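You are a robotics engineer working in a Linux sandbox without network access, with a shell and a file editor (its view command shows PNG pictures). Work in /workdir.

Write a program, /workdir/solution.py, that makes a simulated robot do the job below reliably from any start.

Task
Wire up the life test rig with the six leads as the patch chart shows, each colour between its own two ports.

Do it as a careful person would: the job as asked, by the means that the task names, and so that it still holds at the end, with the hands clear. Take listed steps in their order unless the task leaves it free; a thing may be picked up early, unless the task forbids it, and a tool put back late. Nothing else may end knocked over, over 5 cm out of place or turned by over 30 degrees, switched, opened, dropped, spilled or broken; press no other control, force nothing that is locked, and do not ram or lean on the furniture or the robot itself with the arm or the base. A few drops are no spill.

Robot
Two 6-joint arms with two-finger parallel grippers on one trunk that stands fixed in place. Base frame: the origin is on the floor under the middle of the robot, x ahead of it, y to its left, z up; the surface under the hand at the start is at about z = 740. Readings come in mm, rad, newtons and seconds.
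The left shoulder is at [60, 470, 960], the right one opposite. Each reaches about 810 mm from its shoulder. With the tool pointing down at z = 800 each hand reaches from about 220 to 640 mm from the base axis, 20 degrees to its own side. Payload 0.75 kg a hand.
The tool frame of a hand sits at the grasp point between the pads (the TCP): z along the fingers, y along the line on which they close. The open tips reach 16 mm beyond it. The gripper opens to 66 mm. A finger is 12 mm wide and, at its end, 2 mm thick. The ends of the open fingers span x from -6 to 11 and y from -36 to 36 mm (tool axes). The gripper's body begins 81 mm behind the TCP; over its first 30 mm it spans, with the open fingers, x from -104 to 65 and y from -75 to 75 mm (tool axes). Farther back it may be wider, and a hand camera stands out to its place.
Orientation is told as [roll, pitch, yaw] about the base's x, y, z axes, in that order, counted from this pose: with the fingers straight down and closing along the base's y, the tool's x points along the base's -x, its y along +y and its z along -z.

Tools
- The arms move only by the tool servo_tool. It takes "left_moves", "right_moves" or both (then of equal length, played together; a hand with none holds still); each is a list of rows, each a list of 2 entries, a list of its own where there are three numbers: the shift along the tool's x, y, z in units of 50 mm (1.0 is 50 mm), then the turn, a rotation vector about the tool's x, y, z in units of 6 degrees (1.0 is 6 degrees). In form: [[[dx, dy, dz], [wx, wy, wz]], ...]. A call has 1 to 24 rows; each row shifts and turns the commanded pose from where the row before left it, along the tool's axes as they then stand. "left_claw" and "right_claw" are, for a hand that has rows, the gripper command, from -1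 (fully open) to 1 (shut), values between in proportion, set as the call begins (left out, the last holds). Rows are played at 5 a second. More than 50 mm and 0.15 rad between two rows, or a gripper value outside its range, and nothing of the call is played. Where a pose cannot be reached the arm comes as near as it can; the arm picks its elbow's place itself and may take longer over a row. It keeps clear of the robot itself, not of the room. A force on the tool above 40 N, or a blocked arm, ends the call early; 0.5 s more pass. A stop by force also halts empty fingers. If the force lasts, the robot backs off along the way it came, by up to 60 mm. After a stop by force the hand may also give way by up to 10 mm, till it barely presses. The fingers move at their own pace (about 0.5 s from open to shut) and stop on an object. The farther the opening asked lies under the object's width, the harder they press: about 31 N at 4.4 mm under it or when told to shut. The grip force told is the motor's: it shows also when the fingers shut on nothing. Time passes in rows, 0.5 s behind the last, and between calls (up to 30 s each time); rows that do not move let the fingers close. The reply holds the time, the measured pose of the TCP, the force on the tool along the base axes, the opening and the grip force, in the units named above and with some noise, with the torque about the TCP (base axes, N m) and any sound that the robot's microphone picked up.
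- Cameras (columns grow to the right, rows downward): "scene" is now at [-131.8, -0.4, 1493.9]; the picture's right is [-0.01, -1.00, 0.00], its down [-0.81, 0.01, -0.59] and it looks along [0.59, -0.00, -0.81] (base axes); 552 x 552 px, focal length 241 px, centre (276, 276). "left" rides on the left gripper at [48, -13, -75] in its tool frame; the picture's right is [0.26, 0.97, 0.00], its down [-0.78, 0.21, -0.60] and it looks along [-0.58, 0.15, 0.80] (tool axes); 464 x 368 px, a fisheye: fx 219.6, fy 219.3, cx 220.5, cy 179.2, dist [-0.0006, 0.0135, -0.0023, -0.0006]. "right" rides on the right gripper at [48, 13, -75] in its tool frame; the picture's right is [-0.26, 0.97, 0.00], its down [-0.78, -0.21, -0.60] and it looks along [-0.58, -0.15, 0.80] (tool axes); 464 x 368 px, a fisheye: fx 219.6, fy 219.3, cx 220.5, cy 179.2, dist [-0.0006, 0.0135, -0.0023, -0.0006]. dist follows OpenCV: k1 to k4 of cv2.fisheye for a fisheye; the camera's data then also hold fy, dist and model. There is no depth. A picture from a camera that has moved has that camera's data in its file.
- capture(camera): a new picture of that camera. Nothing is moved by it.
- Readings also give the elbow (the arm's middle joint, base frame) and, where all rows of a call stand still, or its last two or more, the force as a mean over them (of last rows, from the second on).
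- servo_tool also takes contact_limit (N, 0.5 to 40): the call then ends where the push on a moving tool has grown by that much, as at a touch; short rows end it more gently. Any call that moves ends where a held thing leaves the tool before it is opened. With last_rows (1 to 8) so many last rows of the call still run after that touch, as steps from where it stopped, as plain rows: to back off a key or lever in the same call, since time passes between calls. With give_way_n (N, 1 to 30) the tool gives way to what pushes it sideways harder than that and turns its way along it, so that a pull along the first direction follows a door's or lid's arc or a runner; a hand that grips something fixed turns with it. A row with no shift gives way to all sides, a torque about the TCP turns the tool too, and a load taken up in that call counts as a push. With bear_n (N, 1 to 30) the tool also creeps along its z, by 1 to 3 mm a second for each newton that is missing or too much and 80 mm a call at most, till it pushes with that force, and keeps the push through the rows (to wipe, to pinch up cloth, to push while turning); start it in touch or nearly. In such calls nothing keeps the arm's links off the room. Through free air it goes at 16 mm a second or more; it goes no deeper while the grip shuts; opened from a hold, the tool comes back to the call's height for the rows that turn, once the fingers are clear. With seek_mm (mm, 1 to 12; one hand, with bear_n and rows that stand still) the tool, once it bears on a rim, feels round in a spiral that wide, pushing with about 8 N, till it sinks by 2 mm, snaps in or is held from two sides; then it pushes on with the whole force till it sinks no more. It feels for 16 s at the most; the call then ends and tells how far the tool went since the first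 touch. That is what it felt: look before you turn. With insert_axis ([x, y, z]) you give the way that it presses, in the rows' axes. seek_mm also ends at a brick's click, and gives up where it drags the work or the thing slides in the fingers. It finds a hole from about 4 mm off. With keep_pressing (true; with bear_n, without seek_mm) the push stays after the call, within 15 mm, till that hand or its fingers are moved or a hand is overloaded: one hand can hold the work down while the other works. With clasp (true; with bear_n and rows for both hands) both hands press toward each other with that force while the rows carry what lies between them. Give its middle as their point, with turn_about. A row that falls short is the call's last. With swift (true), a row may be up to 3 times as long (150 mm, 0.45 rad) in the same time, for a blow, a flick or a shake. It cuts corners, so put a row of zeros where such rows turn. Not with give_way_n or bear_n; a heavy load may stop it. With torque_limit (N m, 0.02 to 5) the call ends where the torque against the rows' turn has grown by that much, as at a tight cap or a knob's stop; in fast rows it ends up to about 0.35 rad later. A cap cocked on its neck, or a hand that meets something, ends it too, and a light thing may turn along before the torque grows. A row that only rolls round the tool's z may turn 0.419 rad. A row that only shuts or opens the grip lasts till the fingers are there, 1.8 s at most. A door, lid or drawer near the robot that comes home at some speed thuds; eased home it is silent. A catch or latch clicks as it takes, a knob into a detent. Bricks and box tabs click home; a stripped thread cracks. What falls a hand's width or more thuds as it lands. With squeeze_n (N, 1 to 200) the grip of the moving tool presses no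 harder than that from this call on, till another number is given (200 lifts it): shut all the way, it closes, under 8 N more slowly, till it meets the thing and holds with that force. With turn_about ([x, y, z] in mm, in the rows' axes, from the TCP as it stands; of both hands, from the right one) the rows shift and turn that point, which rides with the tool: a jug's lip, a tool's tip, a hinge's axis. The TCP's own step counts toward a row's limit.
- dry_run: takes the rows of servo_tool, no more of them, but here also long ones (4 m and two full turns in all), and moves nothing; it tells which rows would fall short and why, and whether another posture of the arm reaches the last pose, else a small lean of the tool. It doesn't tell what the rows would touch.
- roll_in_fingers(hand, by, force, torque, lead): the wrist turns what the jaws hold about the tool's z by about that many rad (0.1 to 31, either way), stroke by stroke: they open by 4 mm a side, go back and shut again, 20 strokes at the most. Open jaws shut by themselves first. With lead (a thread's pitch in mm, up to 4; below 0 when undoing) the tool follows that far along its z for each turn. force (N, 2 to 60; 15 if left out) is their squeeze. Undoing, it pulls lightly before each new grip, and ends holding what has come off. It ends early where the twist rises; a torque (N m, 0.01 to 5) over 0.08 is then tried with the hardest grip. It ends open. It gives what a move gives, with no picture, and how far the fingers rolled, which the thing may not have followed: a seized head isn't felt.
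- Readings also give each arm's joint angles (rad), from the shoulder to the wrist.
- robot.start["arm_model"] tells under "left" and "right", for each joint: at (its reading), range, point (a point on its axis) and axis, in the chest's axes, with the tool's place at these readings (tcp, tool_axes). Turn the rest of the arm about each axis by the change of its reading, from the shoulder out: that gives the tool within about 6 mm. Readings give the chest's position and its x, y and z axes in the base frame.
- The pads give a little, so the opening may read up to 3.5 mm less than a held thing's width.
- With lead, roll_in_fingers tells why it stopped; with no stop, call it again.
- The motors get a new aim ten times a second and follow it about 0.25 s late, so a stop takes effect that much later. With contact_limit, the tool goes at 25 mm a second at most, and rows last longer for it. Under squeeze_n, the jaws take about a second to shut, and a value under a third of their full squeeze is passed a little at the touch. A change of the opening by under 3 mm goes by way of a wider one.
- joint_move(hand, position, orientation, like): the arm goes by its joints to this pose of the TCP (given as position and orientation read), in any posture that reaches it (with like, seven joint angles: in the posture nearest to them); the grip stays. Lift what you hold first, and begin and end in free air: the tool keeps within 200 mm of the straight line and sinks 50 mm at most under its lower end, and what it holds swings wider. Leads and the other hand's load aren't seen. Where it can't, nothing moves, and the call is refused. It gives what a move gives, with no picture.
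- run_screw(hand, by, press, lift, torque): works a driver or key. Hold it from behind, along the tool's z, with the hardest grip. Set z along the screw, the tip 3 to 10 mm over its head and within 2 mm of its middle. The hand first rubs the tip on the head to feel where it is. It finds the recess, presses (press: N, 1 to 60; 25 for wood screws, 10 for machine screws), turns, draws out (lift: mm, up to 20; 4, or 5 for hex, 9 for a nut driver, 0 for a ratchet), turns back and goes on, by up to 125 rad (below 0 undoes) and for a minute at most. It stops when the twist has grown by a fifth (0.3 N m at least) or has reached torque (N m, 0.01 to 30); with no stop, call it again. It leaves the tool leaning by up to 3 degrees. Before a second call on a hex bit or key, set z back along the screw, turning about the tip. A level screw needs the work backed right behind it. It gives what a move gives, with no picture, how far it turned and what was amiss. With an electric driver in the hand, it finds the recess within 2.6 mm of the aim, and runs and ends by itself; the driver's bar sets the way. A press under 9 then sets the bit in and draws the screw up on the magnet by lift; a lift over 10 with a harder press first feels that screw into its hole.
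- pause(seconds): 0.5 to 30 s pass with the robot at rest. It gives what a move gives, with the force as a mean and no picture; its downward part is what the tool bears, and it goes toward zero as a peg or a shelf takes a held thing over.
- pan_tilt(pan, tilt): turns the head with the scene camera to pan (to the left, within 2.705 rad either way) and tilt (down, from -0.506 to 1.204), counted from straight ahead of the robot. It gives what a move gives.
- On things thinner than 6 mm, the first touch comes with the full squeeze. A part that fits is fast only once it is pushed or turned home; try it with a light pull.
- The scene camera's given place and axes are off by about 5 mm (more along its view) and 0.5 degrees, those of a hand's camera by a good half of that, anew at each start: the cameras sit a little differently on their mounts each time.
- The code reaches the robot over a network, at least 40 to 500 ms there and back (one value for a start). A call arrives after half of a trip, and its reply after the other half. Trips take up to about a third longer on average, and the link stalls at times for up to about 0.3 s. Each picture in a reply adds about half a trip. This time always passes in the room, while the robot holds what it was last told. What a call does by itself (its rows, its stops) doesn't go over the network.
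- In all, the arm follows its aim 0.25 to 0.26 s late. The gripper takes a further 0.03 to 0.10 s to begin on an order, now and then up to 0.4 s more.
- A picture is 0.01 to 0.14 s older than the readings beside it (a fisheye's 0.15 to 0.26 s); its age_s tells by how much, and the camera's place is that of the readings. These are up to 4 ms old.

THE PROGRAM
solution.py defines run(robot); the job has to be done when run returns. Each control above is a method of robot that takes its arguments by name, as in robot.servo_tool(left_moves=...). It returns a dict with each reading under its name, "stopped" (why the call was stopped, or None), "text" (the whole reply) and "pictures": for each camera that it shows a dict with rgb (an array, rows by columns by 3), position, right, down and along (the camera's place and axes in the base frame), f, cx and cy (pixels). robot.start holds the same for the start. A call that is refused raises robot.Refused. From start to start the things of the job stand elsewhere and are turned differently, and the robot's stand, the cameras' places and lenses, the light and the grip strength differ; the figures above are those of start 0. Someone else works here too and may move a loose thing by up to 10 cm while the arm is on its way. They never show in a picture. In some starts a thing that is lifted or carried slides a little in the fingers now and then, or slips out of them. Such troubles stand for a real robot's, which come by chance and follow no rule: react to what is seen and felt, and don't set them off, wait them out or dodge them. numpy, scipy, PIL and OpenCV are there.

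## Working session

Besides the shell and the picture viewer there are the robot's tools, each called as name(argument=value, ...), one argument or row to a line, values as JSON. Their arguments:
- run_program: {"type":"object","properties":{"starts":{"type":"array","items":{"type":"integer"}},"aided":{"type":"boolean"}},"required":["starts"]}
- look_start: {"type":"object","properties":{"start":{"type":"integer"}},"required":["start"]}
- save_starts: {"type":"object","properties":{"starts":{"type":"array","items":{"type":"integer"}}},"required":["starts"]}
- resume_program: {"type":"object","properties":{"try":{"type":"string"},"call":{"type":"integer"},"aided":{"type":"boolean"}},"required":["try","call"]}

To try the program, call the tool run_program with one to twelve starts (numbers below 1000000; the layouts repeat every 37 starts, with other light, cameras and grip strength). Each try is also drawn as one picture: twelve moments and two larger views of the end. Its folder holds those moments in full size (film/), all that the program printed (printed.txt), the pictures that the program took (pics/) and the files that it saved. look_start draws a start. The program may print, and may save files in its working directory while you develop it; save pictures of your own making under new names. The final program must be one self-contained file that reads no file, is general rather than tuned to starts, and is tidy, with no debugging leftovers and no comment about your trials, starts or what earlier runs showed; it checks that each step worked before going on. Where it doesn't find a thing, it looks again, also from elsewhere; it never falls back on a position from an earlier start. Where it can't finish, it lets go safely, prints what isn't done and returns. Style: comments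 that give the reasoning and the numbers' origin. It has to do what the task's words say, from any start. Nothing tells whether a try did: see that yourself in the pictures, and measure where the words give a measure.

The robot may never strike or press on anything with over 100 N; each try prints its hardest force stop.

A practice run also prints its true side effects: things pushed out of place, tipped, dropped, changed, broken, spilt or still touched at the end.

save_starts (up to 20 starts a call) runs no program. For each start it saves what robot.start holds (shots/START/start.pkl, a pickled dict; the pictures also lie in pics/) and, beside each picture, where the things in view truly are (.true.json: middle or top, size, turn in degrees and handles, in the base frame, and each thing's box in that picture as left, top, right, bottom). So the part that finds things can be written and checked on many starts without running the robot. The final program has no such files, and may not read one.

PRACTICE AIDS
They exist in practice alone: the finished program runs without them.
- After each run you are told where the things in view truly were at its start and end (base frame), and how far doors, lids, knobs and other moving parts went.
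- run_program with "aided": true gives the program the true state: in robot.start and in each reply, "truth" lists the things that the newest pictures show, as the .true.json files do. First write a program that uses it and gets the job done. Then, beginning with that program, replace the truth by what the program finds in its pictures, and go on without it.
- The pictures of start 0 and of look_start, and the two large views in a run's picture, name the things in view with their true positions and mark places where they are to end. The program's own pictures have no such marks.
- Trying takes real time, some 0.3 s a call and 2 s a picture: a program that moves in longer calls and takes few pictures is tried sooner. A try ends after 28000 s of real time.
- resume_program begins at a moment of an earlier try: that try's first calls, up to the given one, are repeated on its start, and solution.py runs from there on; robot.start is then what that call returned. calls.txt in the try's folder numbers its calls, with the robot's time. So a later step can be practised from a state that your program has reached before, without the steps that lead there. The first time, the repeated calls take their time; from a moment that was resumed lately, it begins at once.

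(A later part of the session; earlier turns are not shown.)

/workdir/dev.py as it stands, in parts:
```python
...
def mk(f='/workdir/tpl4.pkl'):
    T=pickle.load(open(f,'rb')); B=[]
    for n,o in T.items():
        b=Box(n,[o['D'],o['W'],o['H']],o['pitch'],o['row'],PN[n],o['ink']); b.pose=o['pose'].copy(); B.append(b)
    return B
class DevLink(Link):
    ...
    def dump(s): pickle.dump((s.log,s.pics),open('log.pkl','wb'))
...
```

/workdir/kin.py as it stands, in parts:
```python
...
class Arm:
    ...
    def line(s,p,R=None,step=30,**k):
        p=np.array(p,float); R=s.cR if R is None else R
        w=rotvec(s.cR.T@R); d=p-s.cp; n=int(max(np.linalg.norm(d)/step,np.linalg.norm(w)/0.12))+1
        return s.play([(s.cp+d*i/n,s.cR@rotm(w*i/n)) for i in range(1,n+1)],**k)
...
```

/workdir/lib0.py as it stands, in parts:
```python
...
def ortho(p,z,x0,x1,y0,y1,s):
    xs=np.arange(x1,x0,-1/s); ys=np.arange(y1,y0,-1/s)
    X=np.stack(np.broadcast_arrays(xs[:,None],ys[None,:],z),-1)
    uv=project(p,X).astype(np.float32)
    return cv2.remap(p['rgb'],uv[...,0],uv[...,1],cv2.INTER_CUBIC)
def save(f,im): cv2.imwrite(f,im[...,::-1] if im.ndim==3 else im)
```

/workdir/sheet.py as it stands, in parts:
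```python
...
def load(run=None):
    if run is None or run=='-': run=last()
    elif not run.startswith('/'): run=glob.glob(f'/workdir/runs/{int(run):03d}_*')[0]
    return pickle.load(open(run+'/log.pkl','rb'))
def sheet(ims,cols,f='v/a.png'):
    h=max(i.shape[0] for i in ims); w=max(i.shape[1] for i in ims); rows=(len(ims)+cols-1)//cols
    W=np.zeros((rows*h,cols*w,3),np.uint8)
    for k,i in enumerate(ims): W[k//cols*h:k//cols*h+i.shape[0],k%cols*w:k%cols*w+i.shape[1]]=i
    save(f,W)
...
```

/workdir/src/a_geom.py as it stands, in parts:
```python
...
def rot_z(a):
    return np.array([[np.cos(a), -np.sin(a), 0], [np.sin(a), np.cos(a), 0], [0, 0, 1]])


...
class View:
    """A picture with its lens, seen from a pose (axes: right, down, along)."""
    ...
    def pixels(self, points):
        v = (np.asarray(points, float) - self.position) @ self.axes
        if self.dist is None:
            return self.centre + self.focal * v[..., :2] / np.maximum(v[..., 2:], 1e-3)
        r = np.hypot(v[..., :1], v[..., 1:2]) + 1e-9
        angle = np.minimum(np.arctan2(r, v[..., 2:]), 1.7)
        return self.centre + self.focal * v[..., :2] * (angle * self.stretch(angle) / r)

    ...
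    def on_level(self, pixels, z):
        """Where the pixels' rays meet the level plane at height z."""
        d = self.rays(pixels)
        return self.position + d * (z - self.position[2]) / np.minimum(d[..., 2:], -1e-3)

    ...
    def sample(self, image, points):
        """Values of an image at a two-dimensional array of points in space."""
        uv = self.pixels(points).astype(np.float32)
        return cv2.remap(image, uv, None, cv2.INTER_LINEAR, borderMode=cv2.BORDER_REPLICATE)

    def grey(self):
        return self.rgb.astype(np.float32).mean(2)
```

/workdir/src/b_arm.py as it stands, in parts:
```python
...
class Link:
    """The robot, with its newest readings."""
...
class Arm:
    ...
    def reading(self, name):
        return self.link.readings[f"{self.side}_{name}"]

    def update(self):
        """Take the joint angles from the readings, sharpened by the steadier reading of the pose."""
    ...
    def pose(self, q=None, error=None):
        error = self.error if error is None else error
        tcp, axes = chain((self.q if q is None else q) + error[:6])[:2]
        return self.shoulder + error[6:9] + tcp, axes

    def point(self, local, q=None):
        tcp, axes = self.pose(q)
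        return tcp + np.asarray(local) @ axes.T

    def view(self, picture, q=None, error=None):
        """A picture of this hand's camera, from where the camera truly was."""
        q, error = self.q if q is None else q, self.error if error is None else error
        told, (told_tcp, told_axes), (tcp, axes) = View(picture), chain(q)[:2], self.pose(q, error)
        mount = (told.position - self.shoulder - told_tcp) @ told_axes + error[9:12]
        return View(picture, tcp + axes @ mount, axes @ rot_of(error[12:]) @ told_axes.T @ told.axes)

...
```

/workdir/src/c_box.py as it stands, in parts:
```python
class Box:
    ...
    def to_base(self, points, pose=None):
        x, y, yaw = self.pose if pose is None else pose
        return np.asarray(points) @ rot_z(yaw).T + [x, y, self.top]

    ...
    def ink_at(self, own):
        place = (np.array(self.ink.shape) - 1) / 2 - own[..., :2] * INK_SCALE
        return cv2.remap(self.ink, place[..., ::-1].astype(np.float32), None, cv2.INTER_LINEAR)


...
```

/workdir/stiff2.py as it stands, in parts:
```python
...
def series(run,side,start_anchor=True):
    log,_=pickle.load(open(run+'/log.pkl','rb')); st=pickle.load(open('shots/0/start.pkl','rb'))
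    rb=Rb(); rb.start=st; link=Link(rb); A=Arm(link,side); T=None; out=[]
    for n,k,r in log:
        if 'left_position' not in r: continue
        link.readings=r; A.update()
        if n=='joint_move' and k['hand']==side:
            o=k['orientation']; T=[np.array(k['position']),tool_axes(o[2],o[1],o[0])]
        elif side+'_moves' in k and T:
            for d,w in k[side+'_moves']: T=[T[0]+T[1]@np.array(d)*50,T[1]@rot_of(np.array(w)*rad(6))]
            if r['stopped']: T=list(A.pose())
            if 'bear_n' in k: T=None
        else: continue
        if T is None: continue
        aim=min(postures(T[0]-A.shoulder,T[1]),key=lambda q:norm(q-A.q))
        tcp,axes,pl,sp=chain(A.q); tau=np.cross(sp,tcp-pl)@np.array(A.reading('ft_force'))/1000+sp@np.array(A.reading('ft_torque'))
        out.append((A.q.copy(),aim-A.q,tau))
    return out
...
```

run_program(
  starts=[1,2,3,4,5,6,7,8,9,10,11,12],
  aided=true,
)

```text
start 1: the program ran to its end; ended at 7 s after 5 calls; force stops 0; side effects: none; picture: runs/017_start1/film.png
truly, at the start (base frame, mm): red lead middle [366.0, 350.0, 743.0]; red plug middle [262.0, 426.0, 746.0], turned -114.0 degrees; red plug middle [246.0, 391.0, 746.0], turned -116.0 degrees; green lead middle [485.0, -427.0, 743.0]; green plug middle [390.0, -340.0, 747.0], turned -125.0 degrees; green plug middle [369.0, -372.0, 746.0], turned -124.0 degrees; black lead middle [375.0, -151.0, 743.0]; black plug middle [251.0, -111.0, 746.0], turned -91.0 degrees; black plug middle [250.0, -149.0, 746.0], turned -91.0 degrees; yellow lead middle [506.0, 536.0, 743.0]; yellow plug middle [378.0, 530.0, 746.0], turned -79.0 degrees; yellow plug middle [385.0, 493.0, 746.0], turned -79.0 degrees; blue lead middle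 [375.0, 372.0, 744.0]; blue plug middle [263.0, 310.0, 747.0], turned -51.0 degrees; blue plug middle [288.0, 279.0, 746.0], turned -59.0 degrees; white lead middle [374.0, -316.0, 743.0]
truly, at the end (base frame, mm): red lead middle [366.0, 350.0, 743.0]; red plug middle [262.0, 426.0, 746.0], turned -114.0 degrees; red plug middle [246.0, 391.0, 746.0], turned -116.0 degrees; green lead middle [485.0, -427.0, 743.0]; green plug middle [390.0, -340.0, 747.0], turned -125.0 degrees; green plug middle [369.0, -372.0, 746.0], turned -124.0 degrees; black lead middle [375.0, -151.0, 743.0]; black plug middle [251.0, -111.0, 746.0], turned -91.0 degrees; black plug middle [250.0, -149.0, 746.0], turned -91.0 degrees; yellow lead middle [506.0, 536.0, 743.0]; yellow plug middle [378.0, 530.0, 746.0], turned -79.0 degrees; yellow plug middle [385.0, 493.0, 746.0], turned -79.0 degrees; blue lead middle [375.0, 372.0, 744.0]; blue plug middle [263.0, 310.0, 747.0], turned -51.0 degrees; blue plug middle [288.0, 279.0, 746.0], turned -59.0 degrees; white lead middle [374.0, -316.0, 743.0]

start 2: the program ran to its end; ended at 7 s after 5 calls; force stops 0; side effects: none; picture: runs/017_start2/film.png
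truly, at the start (base frame, mm): red lead middle [364.0, 365.0, 743.0]; red plug middle [239.0, 336.0, 746.0], turned -69.0 degrees; red plug middle [253.0, 301.0, 746.0], turned -69.0 degrees; green lead middle [491.0, -403.0, 743.0]; green plug middle [377.0, -344.0, 746.0], turned -109.0 degrees; green plug middle [365.0, -380.0, 746.0], turned -109.0 degrees; black lead middle [420.0, -149.0, 743.0]; black plug middle [293.0, -131.0, 746.0], turned -90.0 degrees; black plug middle [294.0, -169.0, 746.0], turned -90.0 degrees; yellow lead middle [496.0, 557.0, 743.0]; yellow plug middle [373.0, 519.0, 746.0], turned -64.0 degrees; yellow plug middle [389.0, 485.0, 746.0], turned -64.0 degrees; blue lead middle [480.0, 246.0, 743.0]; blue plug middle [361.0, 272.0, 746.0], turned -105.0 degrees; blue plug middle [351.0, 236.0, 746.0], turned -105.0 degrees; white lead middle [544.0, -321.0, 743.0]
truly, at the end (base frame, mm): red lead middle [364.0, 365.0, 743.0]; red plug middle [239.0, 336.0, 746.0], turned -69.0 degrees; red plug middle [253.0, 301.0, 746.0], turned -69.0 degrees; green lead middle [491.0, -403.0, 743.0]; green plug middle [377.0, -344.0, 746.0], turned -109.0 degrees; green plug middle [365.0, -380.0, 746.0], turned -109.0 degrees; black lead middle [420.0, -149.0, 743.0]; black plug middle [293.0, -131.0, 746.0], turned -90.0 degrees; black plug middle [294.0, -169.0, 746.0], turned -90.0 degrees; yellow lead middle [496.0, 557.0, 743.0]; yellow plug middle [373.0, 519.0, 746.0], turned -64.0 degrees; yellow plug middle [389.0, 485.0, 746.0], turned -64.0 degrees; blue lead middle [480.0, 246.0, 743.0]; blue plug middle [361.0, 272.0, 746.0], turned -105.0 degrees; blue plug middle [351.0, 236.0, 746.0], turned -105.0 degrees; white lead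 middle [544.0, -321.0, 743.0]

start 3: the program ran to its end; ended at 7 s after 5 calls; force stops 0; side effects: none; picture: runs/017_start3/film.png
truly, at the start (base frame, mm): red lead middle [584.0, 478.0, 744.0]; red plug middle [466.0, 420.0, 746.0], turned -54.0 degrees; green lead middle [461.0, -328.0, 743.0]; green plug middle [331.0, -328.0, 746.0], turned -74.0 degrees; green plug middle [341.0, -364.0, 746.0], turned -74.0 degrees; black lead middle [500.0, -192.0, 748.0]; black plug middle [400.0, -114.0, 746.0], turned -120.0 degrees; black plug middle [381.0, -146.0, 746.0], turned -120.0 degrees; yellow lead middle [597.0, 471.0, 744.0]; yellow plug middle [484.0, 533.0, 746.0], turned -115.0 degrees; yellow plug middle [473.0, 498.0, 747.0], turned -110.0 degrees; blue lead middle [407.0, 350.0, 743.0]; blue plug middle [277.0, 352.0, 746.0], turned -74.0 degrees; blue plug middle [288.0, 315.0, 746.0], turned -74.0 degrees; white lead middle [616.0, -171.0, 743.0]; white plug middle [502.0, -230.0, 746.0], turned -54.0 degrees
truly, at the end (base frame, mm): red lead middle [584.0, 478.0, 744.0]; red plug middle [466.0, 420.0, 746.0], turned -54.0 degrees; green lead middle [461.0, -328.0, 743.0]; green plug middle [331.0, -328.0, 746.0], turned -74.0 degrees; green plug middle [341.0, -364.0, 746.0], turned -74.0 degrees; black lead middle [500.0, -192.0, 748.0]; black plug middle [400.0, -114.0, 746.0], turned -120.0 degrees; black plug middle [381.0, -146.0, 746.0], turned -120.0 degrees; yellow lead middle [597.0, 471.0, 744.0]; yellow plug middle [484.0, 533.0, 746.0], turned -115.0 degrees; yellow plug middle [473.0, 498.0, 747.0], turned -110.0 degrees; blue lead middle [407.0, 350.0, 743.0]; blue plug middle [277.0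, 352.0, 746.0], turned -74.0 degrees; blue plug middle [288.0, 315.0, 746.0], turned -74.0 degrees; white lead middle [616.0, -171.0, 743.0]; white plug middle [502.0, -230.0, 746.0], turned -54.0 degrees

start 4: the program ran to its end; ended at 6 s after 5 calls; force stops 0; side effects: none; picture: runs/017_start4/film.png
truly, at the start (base frame, mm): red lead middle [377.0, 360.0, 743.0]; red plug middle [249.0, 349.0, 746.0], turned -76.0 degrees; red plug middle [258.0, 312.0, 746.0], turned -76.0 degrees; green lead middle [407.0, -409.0, 743.0]; green plug middle [283.0, -380.0, 746.0], turned -95.0 degrees; green plug middle [280.0, -418.0, 746.0], turned -95.0 degrees; black lead middle [370.0, -126.0, 743.0]; black plug middle [248.0, -111.0, 746.0], turned -53.0 degrees; black plug middle [271.0, -141.0, 746.0], turned -53.0 degrees; yellow lead middle [358.0, 492.0, 743.0]; yellow plug middle [230.0, 488.0, 746.0], turned -80.0 degrees; yellow plug middle [237.0, 450.0, 746.0], turned -80.0 degrees; blue lead middle [549.0, 244.0, 743.0]; blue plug middle [425.0, 276.0, 746.0], turned -96.0 degrees; blue plug middle [421.0, 239.0, 746.0], turned -96.0 degrees; white lead middle [451.0, -323.0, 743.0]
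truly, at the end (base frame, mm): red lead middle [377.0, 360.0, 743.0]; red plug middle [249.0, 349.0, 746.0], turned -76.0 degrees; red plug middle [258.0, 312.0, 746.0], turned -76.0 degrees; green lead middle [407.0, -409.0, 743.0]; green plug middle [283.0, -380.0, 746.0], turned -95.0 degrees; green plug middle [280.0, -418.0, 746.0], turned -95.0 degrees; black lead middle [370.0, -126.0, 743.0]; black plug middle [248.0, -111.0, 746.0], turned -53.0 degrees; black plug middle [271.0, -141.0, 746.0], turned -53.0 degrees; yellow lead middle [358.0, 492.0, 743.0]; yellow plug middle [230.0, 488.0, 746.0], turned -80.0 degrees; yellow plug middle [237.0, 450.0, 746.0], turned -80.0 degrees; blue lead middle [549.0, 244.0, 743.0]; blue plug middle [425.0, 276.0, 746.0], turned -96.0 degrees; blue plug middle [421.0, 239.0, 746.0], turned -96.0 degrees; white lead middle [451.0, -323.0, 743.0]

start 5: the program ran to its end; ended at 7 s after 5 calls; force stops 0; side effects: none; picture: runs/017_start5/film.png
truly, at the start (base frame, mm): red lead middle [580.0, 329.0, 743.0]; red plug middle [471.0, 396.0, 746.0], turned -113.0 degrees; red plug middle [456.0, 361.0, 746.0], turned -113.0 degrees; green lead middle [443.0, -411.0, 743.0]; green plug middle [315.0, -400.0, 746.0], turned -86.0 degrees; green plug middle [317.0, -438.0, 746.0], turned -86.0 degrees; black lead middle [592.0, -301.0, 743.0]; black plug middle [503.0, -209.0, 746.0], turned -127.0 degrees; black plug middle [480.0, -239.0, 746.0], turned -127.0 degrees; yellow lead middle [418.0, 453.0, 743.0]; yellow plug middle [293.0, 483.0, 746.0], turned -95.0 degrees; yellow plug middle [289.0, 446.0, 746.0], turned -95.0 degrees; blue lead middle [490.0, 275.0, 743.0]; blue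 plug middle [369.0, 317.0, 746.0], turned -101.0 degrees; blue plug middle [362.0, 280.0, 746.0], turned -101.0 degrees; white lead middle [425.0, -199.0, 743.0]
truly, at the end (base frame, mm): red lead middle [580.0, 329.0, 743.0]; red plug middle [471.0, 396.0, 746.0], turned -113.0 degrees; red plug middle [456.0, 361.0, 746.0], turned -113.0 degrees; green lead middle [443.0, -411.0, 743.0]; green plug middle [315.0, -400.0, 746.0], turned -86.0 degrees; green plug middle [317.0, -438.0, 746.0], turned -86.0 degrees; black lead middle [592.0, -301.0, 743.0]; black plug middle [503.0, -209.0, 746.0], turned -127.0 degrees; black plug middle [480.0, -239.0, 746.0], turned -127.0 degrees; yellow lead middle [418.0, 453.0, 743.0]; yellow plug middle [293.0, 483.0, 746.0], turned -95.0 degrees; yellow plug middle [289.0, 446.0, 746.0], turned -95.0 degrees; blue lead middle [490.0, 275.0, 743.0]; blue plug middle [369.0, 317.0, 746.0], turned -101.0 degrees; blue plug middle [362.0, 280.0, 746.0], turned -101.0 degrees; white lead middle [425.0, -199.0, 743.0]

start 6: the program ran to its end; ended at 7 s after 5 calls; force stops 0; side effects: none; picture: runs/017_start6/film.png
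truly, at the start (base frame, mm): red lead middle [445.0, 419.0, 743.0]; red plug middle [334.0, 482.0, 746.0], turned -111.0 degrees; red plug middle [320.0, 447.0, 746.0], turned -111.0 degrees; green lead middle [423.0, -289.0, 743.0]; green plug middle [320.0, -213.0, 746.0], turned -118.0 degrees; green plug middle [302.0, -247.0, 746.0], turned -118.0 degrees; black lead middle [480.0, -75.0, 743.0]; black plug middle [354.0, -56.0, 746.0], turned -61.0 degrees; black plug middle [373.0, -89.0, 746.0], turned -61.0 degrees; yellow lead middle [571.0, 519.0, 743.0]; yellow plug middle [452.0, 568.0, 746.0], turned -104.0 degrees; yellow plug middle [443.0, 531.0, 746.0], turned -104.0 degrees; blue lead middle [499.0, 339.0, 743.0]; blue plug middle [375.0, 369.0, 746.0], turned -95.0 degrees; blue plug middle [372.0, 331.0, 746.0], turned -95.0 degrees; white lead middle [573.0, -190.0, 743.0]
truly, at the end (base frame, mm): red lead middle [445.0, 419.0, 743.0]; red plug middle [334.0, 482.0, 746.0], turned -111.0 degrees; red plug middle [320.0, 447.0, 746.0], turned -111.0 degrees; green lead middle [423.0, -289.0, 743.0]; green plug middle [320.0, -213.0, 746.0], turned -118.0 degrees; green plug middle [302.0, -247.0, 746.0], turned -118.0 degrees; black lead middle [480.0, -75.0, 743.0]; black plug middle [354.0, -56.0, 746.0], turned -61.0 degrees; black plug middle [373.0, -89.0, 746.0], turned -61.0 degrees; yellow lead middle [571.0, 519.0, 743.0]; yellow plug middle [452.0, 568.0, 746.0], turned -104.0 degrees; yellow plug middle [443.0, 531.0, 746.0], turned -104.0 degrees; blue lead middle [499.0, 339.0, 743.0]; blue plug middle [375.0, 369.0, 746.0], turned -95.0 degrees; blue plug middle [372.0, 331.0, 746.0], turned -95.0 degrees; white lead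 middle [573.0, -190.0, 743.0]

start 7: the program ran to its end; ended at 6 s after 5 calls; force stops 0; side effects: none; picture: runs/017_start7/film.png
truly, at the start (base frame, mm): red lead middle [329.0, 236.0, 743.0]; red plug middle [208.0, 277.0, 746.0], turned -100.0 degrees; red plug middle [201.0, 239.0, 746.0], turned -99.0 degrees; green lead middle [428.0, -469.0, 743.0]; green plug middle [310.0, -418.0, 746.0], turned -105.0 degrees; green plug middle [300.0, -454.0, 746.0], turned -105.0 degrees; black lead middle [438.0, -228.0, 743.0]; black plug middle [307.0, -231.0, 746.0], turned -64.0 degrees; black plug middle [324.0, -265.0, 746.0], turned -64.0 degrees; yellow lead middle [486.0, 361.0, 743.0]; yellow plug middle [371.0, 417.0, 746.0], turned -108.0 degrees; yellow plug middle [359.0, 381.0, 746.0], turned -108.0 degrees; blue lead middle [350.0, 178.0, 744.0]; blue plug middle [219.0, 154.0, 746.0], turned -75.0 degrees; blue plug middle [239.0, 130.0, 746.0], turned -81.0 degrees; white lead middle [464.0, -370.0, 743.0]
truly, at the end (base frame, mm): red lead middle [329.0, 236.0, 743.0]; red plug middle [208.0, 277.0, 746.0], turned -100.0 degrees; red plug middle [201.0, 239.0, 746.0], turned -99.0 degrees; green lead middle [428.0, -469.0, 743.0]; green plug middle [310.0, -418.0, 746.0], turned -105.0 degrees; green plug middle [300.0, -454.0, 746.0], turned -105.0 degrees; black lead middle [438.0, -228.0, 743.0]; black plug middle [307.0, -231.0, 746.0], turned -64.0 degrees; black plug middle [324.0, -265.0, 746.0], turned -64.0 degrees; yellow lead middle [486.0, 361.0, 743.0]; yellow plug middle [371.0, 417.0, 746.0], turned -108.0 degrees; yellow plug middle [359.0, 381.0, 746.0], turned -108.0 degrees; blue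 lead middle [350.0, 178.0, 744.0]; blue plug middle [219.0, 154.0, 746.0], turned -75.0 degrees; blue plug middle [239.0, 130.0, 746.0], turned -81.0 degrees; white lead middle [464.0, -370.0, 743.0]

start 8: the program ran to its end; ended at 6 s after 5 calls; force stops 0; side effects: none; picture: runs/017_start8/film.png
truly, at the start (base frame, mm): red lead middle [464.0, 416.0, 743.0]; red plug middle [338.0, 438.0, 746.0], turned -91.0 degrees; red plug middle [337.0, 400.0, 746.0], turned -91.0 degrees; green lead middle [556.0, -358.0, 743.0]; green plug middle [436.0, -312.0, 746.0], turned -102.0 degrees; green plug middle [428.0, -349.0, 746.0], turned -102.0 degrees; black lead middle [479.0, -158.0, 743.0]; black plug middle [376.0, -82.0, 746.0], turned -93.0 degrees; black plug middle [374.0, -120.0, 746.0], turned -93.0 degrees; yellow lead middle [490.0, 525.0, 743.0]; yellow plug middle [362.0, 516.0, 746.0], turned -77.0 degrees; yellow plug middle [370.0, 479.0, 746.0], turned -77.0 degrees; blue lead middle [390.0, 257.0, 743.0]; blue plug middle [283.0, 328.0, 746.0], turned -115.0 degrees; blue plug middle [267.0, 294.0, 746.0], turned -115.0 degrees; white lead middle [397.0, -183.0, 743.0]
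truly, at the end (base frame, mm): red lead middle [464.0, 416.0, 743.0]; red plug middle [338.0, 438.0, 746.0], turned -91.0 degrees; red plug middle [337.0, 400.0, 746.0], turned -91.0 degrees; green lead middle [556.0, -358.0, 743.0]; green plug middle [436.0, -312.0, 746.0], turned -102.0 degrees; green plug middle [428.0, -349.0, 746.0], turned -102.0 degrees; black lead middle [479.0, -158.0, 743.0]; black plug middle [376.0, -82.0, 746.0], turned -93.0 degrees; black plug middle [374.0, -120.0, 746.0], turned -93.0 degrees; yellow lead middle [490.0, 525.0, 743.0]; yellow plug middle [362.0, 516.0, 746.0], turned -77.0 degrees; yellow plug middle [370.0, 479.0, 746.0], turned -77.0 degrees; blue lead middle [390.0, 257.0, 743.0]; blue plug middle [283.0, 328.0, 746.0], turned -115.0 degrees; blue plug middle [267.0, 294.0, 746.0], turned -115.0 degrees; white lead middle [397.0, -183.0, 743.0]

start 9: the program ran to its end; ended at 7 s after 5 calls; force stops 0; side effects: none; picture: runs/017_start9/film.png
truly, at the start (base frame, mm): red lead middle [378.0, 381.0, 743.0]; red plug middle [265.0, 417.0, 746.0], turned -117.0 degrees; red plug middle [248.0, 383.0, 746.0], turned -117.0 degrees; green lead middle [568.0, -310.0, 743.0]; green plug middle [440.0, -318.0, 746.0], turned -77.0 degrees; green plug middle [448.0, -356.0, 746.0], turned -77.0 degrees; black lead middle [437.0, -166.0, 743.0]; black plug middle [335.0, -92.0, 746.0], turned -123.0 degrees; black plug middle [314.0, -124.0, 746.0], turned -123.0 degrees; yellow lead middle [405.0, 520.0, 743.0]; yellow plug middle [277.0, 534.0, 746.0], turned -88.0 degrees; yellow plug middle [278.0, 496.0, 746.0], turned -88.0 degrees; blue lead middle [457.0, 338.0, 743.0];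 blue plug middle [330.0, 352.0, 746.0], turned -88.0 degrees; blue plug middle [331.0, 314.0, 746.0], turned -88.0 degrees; white lead middle [589.0, -242.0, 743.0]
truly, at the end (base frame, mm): red lead middle [378.0, 381.0, 743.0]; red plug middle [265.0, 417.0, 746.0], turned -117.0 degrees; red plug middle [248.0, 383.0, 746.0], turned -117.0 degrees; green lead middle [568.0, -310.0, 743.0]; green plug middle [440.0, -318.0, 746.0], turned -77.0 degrees; green plug middle [448.0, -356.0, 746.0], turned -77.0 degrees; black lead middle [437.0, -166.0, 743.0]; black plug middle [335.0, -92.0, 746.0], turned -123.0 degrees; black plug middle [314.0, -124.0, 746.0], turned -123.0 degrees; yellow lead middle [405.0, 520.0, 743.0]; yellow plug middle [277.0, 534.0, 746.0], turned -88.0 degrees; yellow plug middle [278.0, 496.0, 746.0], turned -88.0 degrees; blue lead middle [457.0, 338.0, 743.0]; blue plug middle [330.0, 352.0, 746.0], turned -88.0 degrees; blue plug middle [331.0, 314.0, 746.0], turned -88.0 degrees; white lead middle [589.0, -242.0, 743.0]

start 10: the program ran to its end; ended at 7 s after 5 calls; force stops 0; side effects: none; picture: runs/017_start10/film.png
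truly, at the start (base frame, mm): red lead middle [352.0, 322.0, 743.0]; red plug middle [247.0, 395.0, 746.0], turned -116.0 degrees; red plug middle [230.0, 361.0, 746.0], turned -116.0 degrees; green lead middle [438.0, -379.0, 743.0]; green plug middle [312.0, -344.0, 746.0], turned -95.0 degrees; green plug middle [312.0, -383.0, 746.0], turned -101.0 degrees; black lead middle [496.0, -178.0, 743.0]; black plug middle [384.0, -117.0, 746.0], turned -110.0 degrees; black plug middle [371.0, -153.0, 746.0], turned -110.0 degrees; yellow lead middle [463.0, 469.0, 743.0]; yellow plug middle [343.0, 513.0, 746.0], turned -101.0 degrees; yellow plug middle [335.0, 476.0, 746.0], turned -101.0 degrees; blue lead middle [379.0, 231.0, 743.0]; blue plug middle [271.0, 299.0, 746.0], turned -114.0 degrees; blue plug middle [256.0, 264.0, 746.0], turned -114.0 degrees; white lead middle [362.0, -331.0, 743.0]
truly, at the end (base frame, mm): red lead middle [352.0, 322.0, 743.0]; red plug middle [247.0, 395.0, 746.0], turned -116.0 degrees; red plug middle [230.0, 361.0, 746.0], turned -116.0 degrees; green lead middle [438.0, -379.0, 743.0]; green plug middle [312.0, -344.0, 746.0], turned -95.0 degrees; green plug middle [312.0, -383.0, 746.0], turned -101.0 degrees; black lead middle [496.0, -178.0, 743.0]; black plug middle [384.0, -117.0, 746.0], turned -110.0 degrees; black plug middle [371.0, -153.0, 746.0], turned -110.0 degrees; yellow lead middle [463.0, 469.0, 743.0]; yellow plug middle [343.0, 513.0, 746.0], turned -101.0 degrees; yellow plug middle [335.0, 476.0, 746.0], turned -101.0 degrees; blue lead middle [379.0, 231.0, 743.0]; blue plug middle [271.0, 299.0, 746.0], turned -114.0 degrees; blue plug middle [256.0, 264.0, 746.0], turned -114.0 degrees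; white lead middle [362.0, -331.0, 743.0]

start 11: the program ran to its end; ended at 7 s after 5 calls; force stops 0; side effects: none; picture: runs/017_start11/film.png
truly, at the start (base frame, mm): red lead middle [362.0, 303.0, 743.0]; red plug middle [257.0, 377.0, 746.0], turned -117.0 degrees; red plug middle [240.0, 343.0, 746.0], turned -117.0 degrees; green lead middle [359.0, -186.0, 743.0]; green plug middle [236.0, -222.0, 746.0], turned -65.0 degrees; green plug middle [252.0, -257.0, 746.0], turned -65.0 degrees; black lead middle [391.0, -81.0, 743.0]; black plug middle [282.0, -124.0, 746.0], turned -59.0 degrees; black plug middle [301.0, -157.0, 746.0], turned -59.0 degrees; yellow lead middle [366.0, 580.0, 743.0]; yellow plug middle [256.0, 515.0, 746.0], turned -51.0 degrees; yellow plug middle [279.0, 485.0, 746.0], turned -51.0 degrees; blue lead middle [397.0, 252.0, 744.0]; blue plug middle [285.0, 255.0, 746.0], turned -110.0 degrees; blue plug middle [272.0, 220.0, 746.0], turned -110.0 degrees; white lead middle [454.0, -307.0, 743.0]
truly, at the end (base frame, mm): red lead middle [362.0, 303.0, 743.0]; red plug middle [257.0, 377.0, 746.0], turned -117.0 degrees; red plug middle [240.0, 343.0, 746.0], turned -117.0 degrees; green lead middle [359.0, -186.0, 743.0]; green plug middle [236.0, -222.0, 746.0], turned -65.0 degrees; green plug middle [252.0, -257.0, 746.0], turned -65.0 degrees; black lead middle [391.0, -81.0, 743.0]; black plug middle [282.0, -124.0, 746.0], turned -59.0 degrees; black plug middle [301.0, -157.0, 746.0], turned -59.0 degrees; yellow lead middle [366.0, 580.0, 743.0]; yellow plug middle [256.0, 515.0, 746.0], turned -51.0 degrees; yellow plug middle [279.0, 485.0, 746.0], turned -51.0 degrees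; blue lead middle [397.0, 252.0, 744.0]; blue plug middle [285.0, 255.0, 746.0], turned -110.0 degrees; blue plug middle [272.0, 220.0, 746.0], turned -110.0 degrees; white lead middle [454.0, -307.0, 743.0]

start 12: the program ran to its end; ended at 6 s after 5 calls; force stops 0; side effects: none; picture: runs/017_start12/film.png
truly, at the start (base frame, mm): red lead middle [480.0, 429.0, 743.0]; red plug middle [364.0, 483.0, 746.0], turned -106.0 degrees; red plug middle [353.0, 447.0, 746.0], turned -106.0 degrees; green lead middle [470.0, -242.0, 743.0]; green plug middle [342.0, -247.0, 746.0], turned -81.0 degrees; green plug middle [349.0, -285.0, 746.0], turned -78.0 degrees; black lead middle [571.0, -100.0, 743.0]; black plug middle [460.0, -49.0, 746.0], turned -63.0 degrees; black plug middle [477.0, -83.0, 746.0], turned -63.0 degrees; yellow lead middle [617.0, 478.0, 743.0]; yellow plug middle [491.0, 504.0, 746.0], turned -93.0 degrees; yellow plug middle [489.0, 466.0, 746.0], turned -93.0 degrees; blue lead middle [475.0, 280.0, 743.0]; blue plug middle [356.0, 282.0, 746.0], turned -100.0 degrees; blue plug middle [349.0, 245.0, 746.0], turned -100.0 degrees; white lead middle [544.0, -201.0, 744.0]
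truly, at the end (base frame, mm): red lead middle [480.0, 429.0, 743.0]; red plug middle [364.0, 483.0, 746.0], turned -106.0 degrees; red plug middle [353.0, 447.0, 746.0], turned -106.0 degrees; green lead middle [470.0, -242.0, 743.0]; green plug middle [342.0, -247.0, 746.0], turned -81.0 degrees; green plug middle [349.0, -285.0, 746.0], turned -78.0 degrees; black lead middle [571.0, -100.0, 743.0]; black plug middle [460.0, -49.0, 746.0], turned -63.0 degrees; black plug middle [477.0, -83.0, 746.0], turned -63.0 degrees; yellow lead middle [617.0, 478.0, 743.0]; yellow plug middle [491.0, 504.0, 746.0], turned -93.0 degrees; yellow plug middle [489.0, 466.0, 746.0], turned -93.0 degrees; blue lead middle [475.0, 280.0, 743.0]; blue plug middle [356.0, 282.0, 746.0], turned -100.0 degrees; blue plug middle [349.0, 245.0, 746.0], turned -100.0 degrees; white lead middle [544.0, -201.0, 744.0]
```

```bash
cd /workdir && cat runs/017_start1/log.txt; python3 - <<'E'
from sheet import *
ims=[]
for s in range(1,13):
    log,pics=pickle.load(open(f'runs/017_start{s}/log.pkl','rb')); p=pics[0]
    ims.append(ortho(p,746,130,800,-700,700,0.45))
sheet(ims,3)
E
```

```text
#1 [1.8] left n=0 {'hand': 'left'} [291.7, 498.9, 1015.7] F [9.9, 0.7, 4.5] op 66.1  
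#2 [4.0] right n=0 {'hand': 'right'} [291.5, -498.7, 1015.3] F [10.4, 0.3, 4.2] op 66.0  
#5 pic 0 scene 
```

View /workdir/v/a.png

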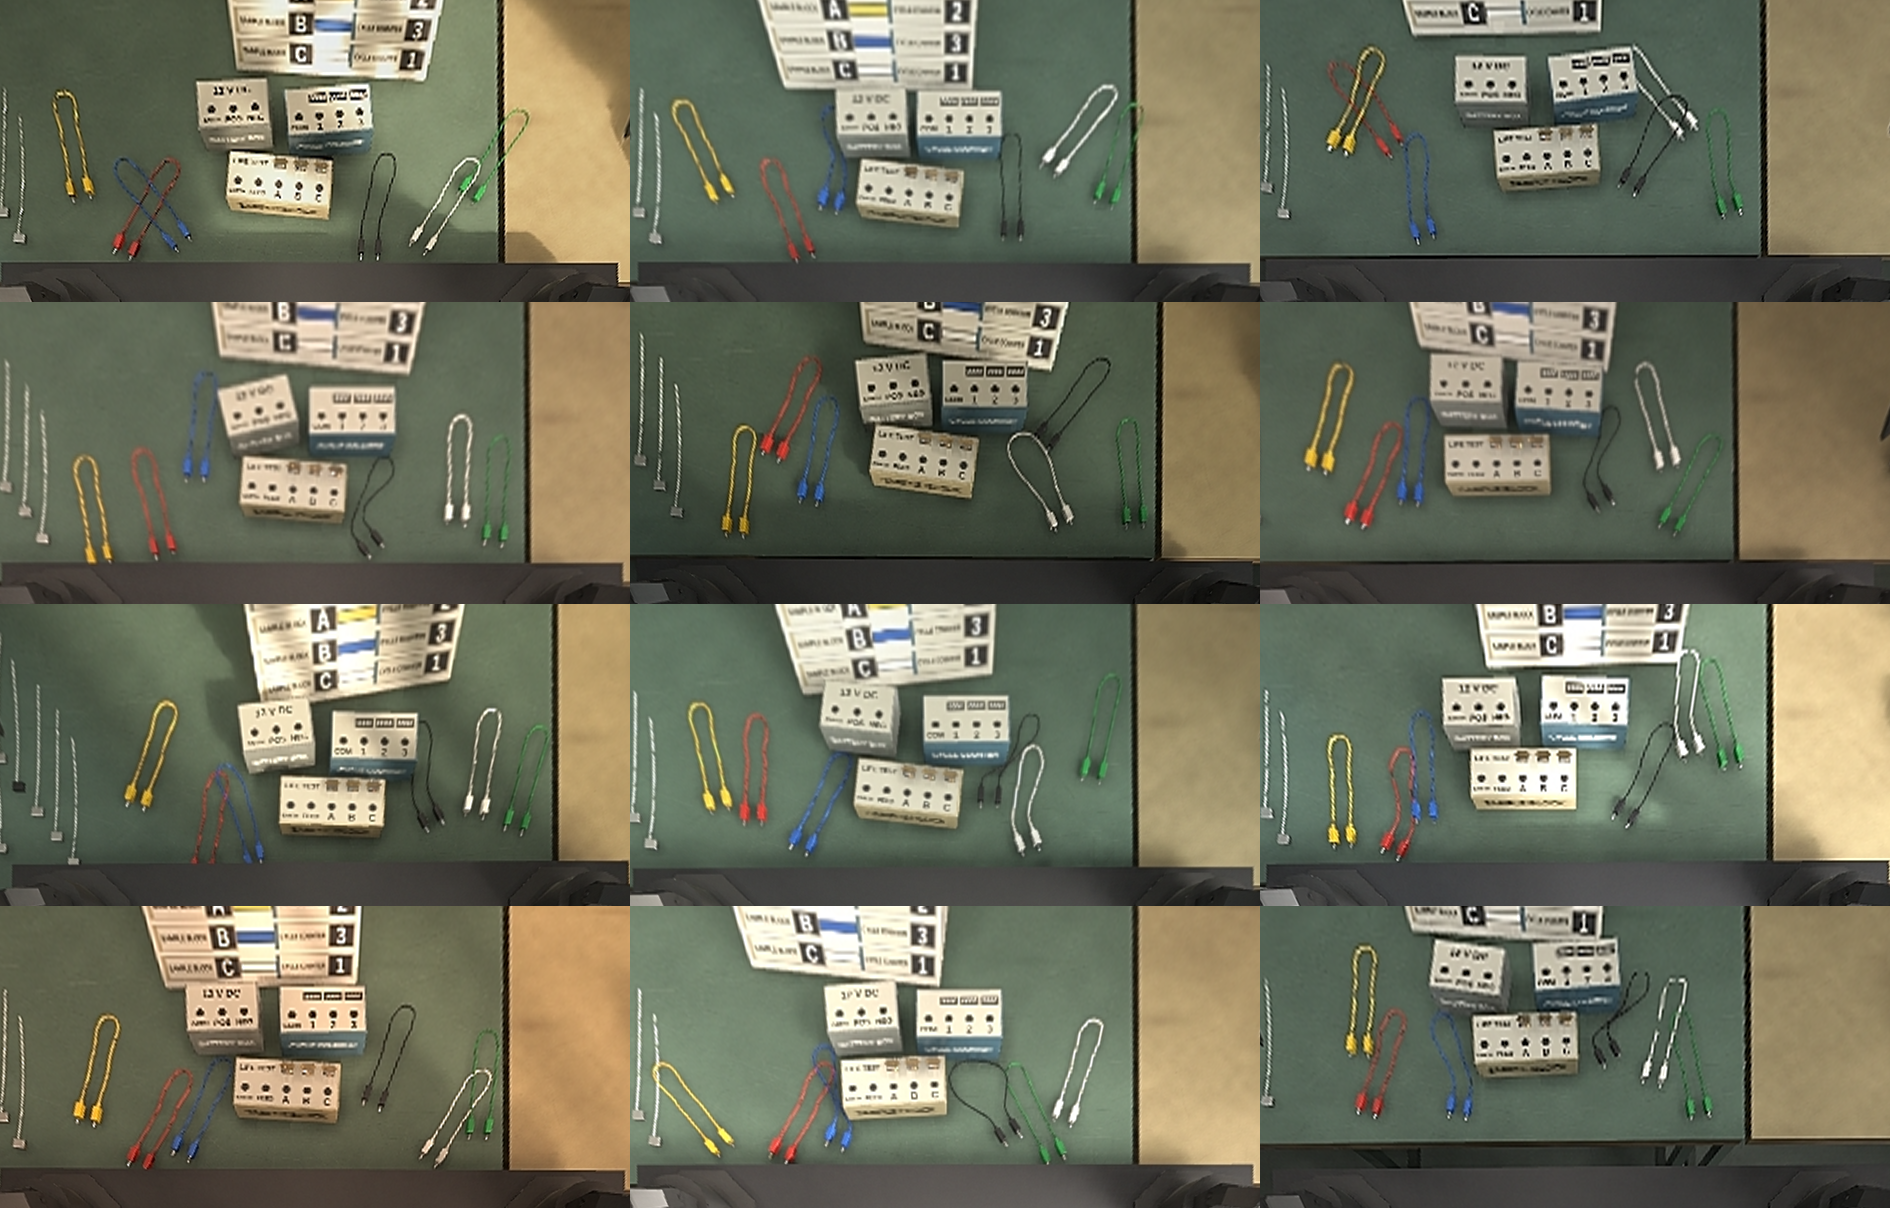

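```bash
cd /workdir && cat >> src/c_box.py <<'E'


def level_grid(centre, half, z, step):
    """Points of a level rectangle, laid out as a map: x up, y to the left."""
    xs, ys = (c + np.arange(h, -h - 1e-6, -step) for c, h in zip(centre, half))
    return np.stack(np.broadcast_arrays(xs[:, None], ys[None, :], float(z)), -1)


def spot_box(view, box, step=2.5):
    """Find a box's panel in a picture of the head camera. Gives the correlation and the pose."""
    grid = level_grid((520, 0), (330, 520), box.top, step)
    seen = np.log(view.sample(view.grey(), grid) + 10)
    # Only the print is compared, not the light that falls on it.
    seen = seen - cv2.GaussianBlur(seen, (0, 0), 12 / step)
    best = (-1.0, None)
    patch = level_grid((0, 0), [step * (box.size[1] / 2 // step + 12)] * 2, 0, step / 4)
    for yaw in np.arange(-0.6, 0.61, 0.03):
        own = patch @ rot_z(yaw)
        over = (np.abs(own[..., :2]) - box.size[:2] / 2).max(-1)
        # Ink gives back about a fifth of the panel's light, what lies round it about half; the
        # camera's pixels are about 4 mm wide there.
        light = np.where(over < 0, 1 - 0.8 * box.ink_at(own), 0.5).astype(np.float32)
        light = np.log(cv2.GaussianBlur(light, (0, 0), 2.6 * 4 / step)[::4, ::4])
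        light, mask = light - cv2.GaussianBlur(light, (0, 0), 12 / step), (over < 3)[::4, ::4].astype(np.float32)
        score = np.nan_to_num(cv2.matchTemplate(seen, light, cv2.TM_CCOEFF_NORMED, mask=mask), nan=0, posinf=0, neginf=0)
        y, x = np.unravel_index(score.argmax(), score.shape)
        if best[0] < score[y, x] < 1:
            best = (float(score[y, x]), np.r_[grid[y + len(light) // 2, x + len(light) // 2, :2], yaw])
    return best
E
cat > t_box.py <<'E'
from dev import *
from sheet import sheet,ortho
B=mk(); ims=[]; out={}
for s in list(range(1,13)):
    p=pickle.load(open(f'runs/017_start{s}/log.pkl','rb'))[1][0]; V=View(p); t=time.time()
    r=[spot_box(V,b) for b in B]; print(s,[(round(a,2),b.round(2).tolist()) for a,b in r],round(time.time()-t,1)); out[s]=[b for a,b in r]
pickle.dump(out,open('boxes.pkl','wb'))
E
python3 t_box.py
```

```text
1 [(0.75, [375.0, 75.0, -0.09]), (0.81, [520.0, 170.0, 0.06]), (0.75, [505.0, -27.5, 0.09])] 5.2
2 [(0.84, [357.5, 75.0, -0.12]), (0.85, [502.5, 152.5, 0.0]), (0.84, [497.5, -30.0, 0.0])] 5.3
3 [(0.79, [435.0, 60.0, 0.06]), (0.92, [570.0, 175.0, 0.0]), (0.79, [577.5, -35.0, 0.15])] 5.8
4 [(0.82, [370.0, 47.5, -0.06]), (0.93, [520.0, 120.0, 0.24]), (0.86, [507.5, -75.0, 0.0])] 5.3
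5 [(0.81, [430.0, 45.0, -0.15]), (0.84, [572.5, 107.5, 0.09]), (0.79, [562.5, -82.5, 0.0])] 5.1
6 [(0.87, [422.5, 165.0, 0.0]), (0.9, [575.0, 225.0, -0.03]), (0.86, [557.5, 35.0, -0.06])] 5.5
7 [(0.83, [337.5, -35.0, -0.03]), (0.87, [485.0, 82.5, 0.12]), (0.87, [460.0, -122.5, 0.0])] 5.0
8 [(0.85, [365.0, 80.0, -0.12]), (0.89, [522.5, 180.0, -0.12]), (0.88, [495.0, -42.5, 0.0])] 4.9
9 [(0.72, [397.5, 110.0, 0.0]), (0.88, [532.5, 200.0, 0.03]), (0.8, [532.5, -20.0, -0.03])] 4.9
10 [(0.85, [377.5, 60.0, -0.06]), (0.85, [525.0, 192.5, 0.03]), (0.85, [520.0, -15.0, 0.0])] 4.8
11 [(0.83, [382.5, 110.0, 0.06]), (0.87, [525.0, 172.5, 0.06]), (0.88, [510.0, -27.5, 0.0])] 4.7
12 [(0.79, [475.0, 105.0, 0.03]), (0.89, [607.5, 222.5, -0.12]), (0.8, [612.5, -2.5, 0.06])] 4.7
```

```bash
cd /workdir && cat > t_col.py <<'E'
from dev import *
S={}
for s in list(range(1,13)):
    p=pickle.load(open(f'runs/017_start{s}/log.pkl','rb'))[1][0]; V=View(p)
    g=level_grid((420,60),(190,480),746,1.5); I=np.log(V.sample(p['rgb'].astype(np.float32),g)+5)
    mat=np.median(I.reshape(-1,3),0); S.setdefault('mat',[]).append(np.exp(mat))
    bg=cv2.medianBlur(V.sample(p['rgb'],g),41); bg=np.log(bg.astype(np.float32)+5)
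    for t in p['truth']:
        if t['name'].endswith('plug'):
            i,j=int((610-t['centre'][0])/1.5),int((540-t['centre'][1])/1.5)
            if min(i,j)<8 or i>I.shape[0]-8: continue
            D=cv2.GaussianBlur(I-bg,(0,0),2)[i-7:i+8,j-7:j+8].reshape(-1,3); d=D[np.argmax(norm(D,axis=1))]
            S.setdefault(t['name'],[]).append(d)
    bgc=(bg-mat); print(s,'mat lum range',np.percentile(bgc.mean(2),[2,98]),'chroma spread',np.percentile((bgc[...,0]-bgc[...,2]),[5,95]),end=' ')
    B=mk(); P=pickle.load(open('boxes.pkl','rb'))[s]; b=B[1]; b.pose=P[1]
    print('panel',np.median(np.log(V.sample(p['rgb'].astype(np.float32),b.to_base(level_grid((0,0),(40,60),0,2)))+5).reshape(-1,3),0)-mat,'wood',np.median(np.log(V.sample(p['rgb'].astype(np.float32),level_grid((400,-620),(40,30),740,2))+5).reshape(-1,3),0)-mat)
for k,v in S.items(): print(k,len(v),np.mean(v,0),np.std(v,0),np.min(v,0),np.max(v,0))
E
python3 t_col.py
```

```text
1 mat lum range [-0.29  0.89] chroma spread [-0.07  0.11] panel [0.73 0.59 0.64] wood [0.81 0.6  0.47]
2 mat lum range [-0.26  0.71] chroma spread [-0.12  0.17] panel [0.81 0.63 0.67] wood [0.6  0.34 0.2 ]
3 mat lum range [-0.52  0.71] chroma spread [-0.06  0.19] panel [0.83 0.65 0.69] wood [0.62 0.37 0.21]
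4 mat lum range [-0.19  0.73] chroma spread [-0.09  0.15] panel [0.81 0.64 0.68] wood [0.57 0.32 0.17]Traceback (most recent call last):
  File "/workdir/t_col.py", line 12, in <module>
    D=cv2.GaussianBlur(I-bg,(0,0),2)[i-7:i+8,j-7:j+8].reshape(-1,3); d=D[np.argmax(norm(D,axis=1))]
                                                                         ~~~~~~~~~^^^^^^^^^^^^^^^^
    return _wrapfunc(a, 'argmax', axis=axis, out=out, **kwds)
    return bound(*args, **kwds)
ValueError: attempt to get argmax of an empty sequence
```

```bash
cd /workdir && sed -i 's/if min(i,j)<8 or i>I.shape\[0\]-8/if min(i,j)<8 or i>I.shape[0]-8 or j>I.shape[1]-8/' t_col.py && python3 t_col.py | tail -9; python3 - <<'E'
from dev import *
p=pickle.load(open('runs/010_start0/log.pkl','rb'))[1]
im=p[8]['rgb'][::-1,::-1].astype(float)
f=lambda x,y,r=3: im[y-r:y+r+1,x-r:x+r+1].reshape(-1,3).mean(0)
m=f(330,230); print('mat',m)
for n,xy in dict(yellow=(253,195),red=(317,45),blue=(415,228),finger=(170,150),finger2=(380,170),shadow=(235,150)).items(): print(n,f(*xy),np.log(f(*xy)+5)-np.log(m+5))
E
```

```text
11 mat lum range [-0.37  0.66] chroma spread [-0.08  0.15] panel [0.74 0.57 0.62] wood [0.5  0.24 0.1 ]
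12 mat lum range [-0.79  0.68] chroma spread [-0.09  0.24] panel [0.82 0.65 0.68] wood [0.6  0.36 0.21]
mat 12 [ 94.62 106.28  89.41] [13.15 14.98 13.94] [68.08 77.61 63.12] [123.06 139.11 117.58]
red plug 19 [ 0.5 -0.4 -0.4] [0.32 0.35 0.38] [-0.16 -1.28 -1.29] [ 0.91 -0.    0.05]
green plug 19 [-0.59 -0.21 -0.5 ] [0.37 0.22 0.32] [-1.16 -0.53 -0.93] [0.36 0.3  0.37]
black plug 24 [-0.54 -0.62 -0.6 ] [0.17 0.17 0.18] [-0.95 -1.03 -0.97] [-0.3  -0.39 -0.31]
yellow plug 17 [0.95 0.71 0.02] [0.08 0.04 0.13] [ 0.73  0.63 -0.21] [1.08 0.78 0.17]
blue plug 22 [-0.22 -0.01  0.49] [0.28 0.3  0.36] [-0.72 -0.52 -0.24] [0.12 0.35 0.92]
white plug 1 [1.01 0.87 0.96] [0. 0. 0.] [1.01 0.87 0.96] [1.01 0.87 0.96]
mat [86.35 94.14 79.  ]
yellow [225.88 174.92  46.59] [ 0.93  0.6  -0.49]
red [238.67  69.88  57.82] [ 0.98 -0.28 -0.29]
blue [118.37 120.65 117.14] [0.3  0.24 0.37]
finger [80.22 73.63 66.16] [-0.07 -0.23 -0.17]
finger2 [78.84 74.73 69.78] [-0.09 -0.22 -0.12]
shadow [62.71 66.84 51.35] [-0.3  -0.32 -0.4 ]
```

```bash
cd /workdir && cat > t_fin.py <<'E'
from dev import *
from sheet import sheet,save
class Rb: pass
st=pickle.load(open('shots/0/start.pkl','rb')); rb=Rb(); rb.start=st; link=Link(rb)
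P=pickle.load(open('runs/010_start0/log.pkl','rb'))[1]
L=pickle.load(open('runs/010_start0/state.pkl','rb'))[0]; L.link=link; link.readings=P[11]['state']; L.update(); V=L.view(P[11]); T=V.on_level(np.array([229.,107]),746.5)
ims=[]
for z in (753,746.5):
    g=level_grid((27,0),(40,20),0,0.1)@rot_z(-0.2).T+[*T[:2],z]; im=V.sample(V.rgb,g).copy()
    for k in range(0,800,50): cv2.line(im,(0,k-30),(30,k-30),(255,255,255)); cv2.putText(im,str(70-k//10),(32,k-26),0,0.4,(255,255,255))
    ims.append(im)
FING=np.array([[x,y,z] for x,y,z in [(-7,0,17),(8,0,17),(-7,3,17),(8,3,17),(-22,0,-60),(20,0,-60),(-22,52,-60),(20,52,-60),(12,46,-28),(-12,46,-28)]],float)
o=[]
for p in (P[9],P[11],P[0]):
    h=p['cam']; A=Arm(link,h); link.readings=p['state']; A.update(); V=A.view(p); im=p['rgb'].copy()
    for s in (1,-1):
        pts=(FING+[0,A.reading('opening')/2,0])*[1,s,1]; pts=np.concatenate([pts*t+pts[:,None]*(1-t) for t in (0,.25,.5)]).reshape(-1,3)
        cv2.polylines(im,[cv2.convexHull(V.pixels(A.point(pts)).astype(np.int32))],True,(255,0,255))
    o.append(im[::-1,::-1])
W=np.zeros((801,802+928,3),np.uint8); W[:,:401]=ims[0]; W[:,401:802]=ims[1]; W[:368,802:1266]=o[0]; W[:368,1266:]=o[1]; W[368:736,802:1266]=o[2]; save('v/a.png',W)
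E
python3 t_fin.py
```

```text
Traceback (most recent call last):
  File "/workdir/t_fin.py", line 15, in <module>
    h=p['cam']; A=Arm(link,h); link.readings=p['state']; A.update(); V=A.view(p); im=p['rgb'].copy()
                  ~~~^^^^^^^^
  File "b_arm", line 70, in __init__
KeyError: 'arm_model'
```

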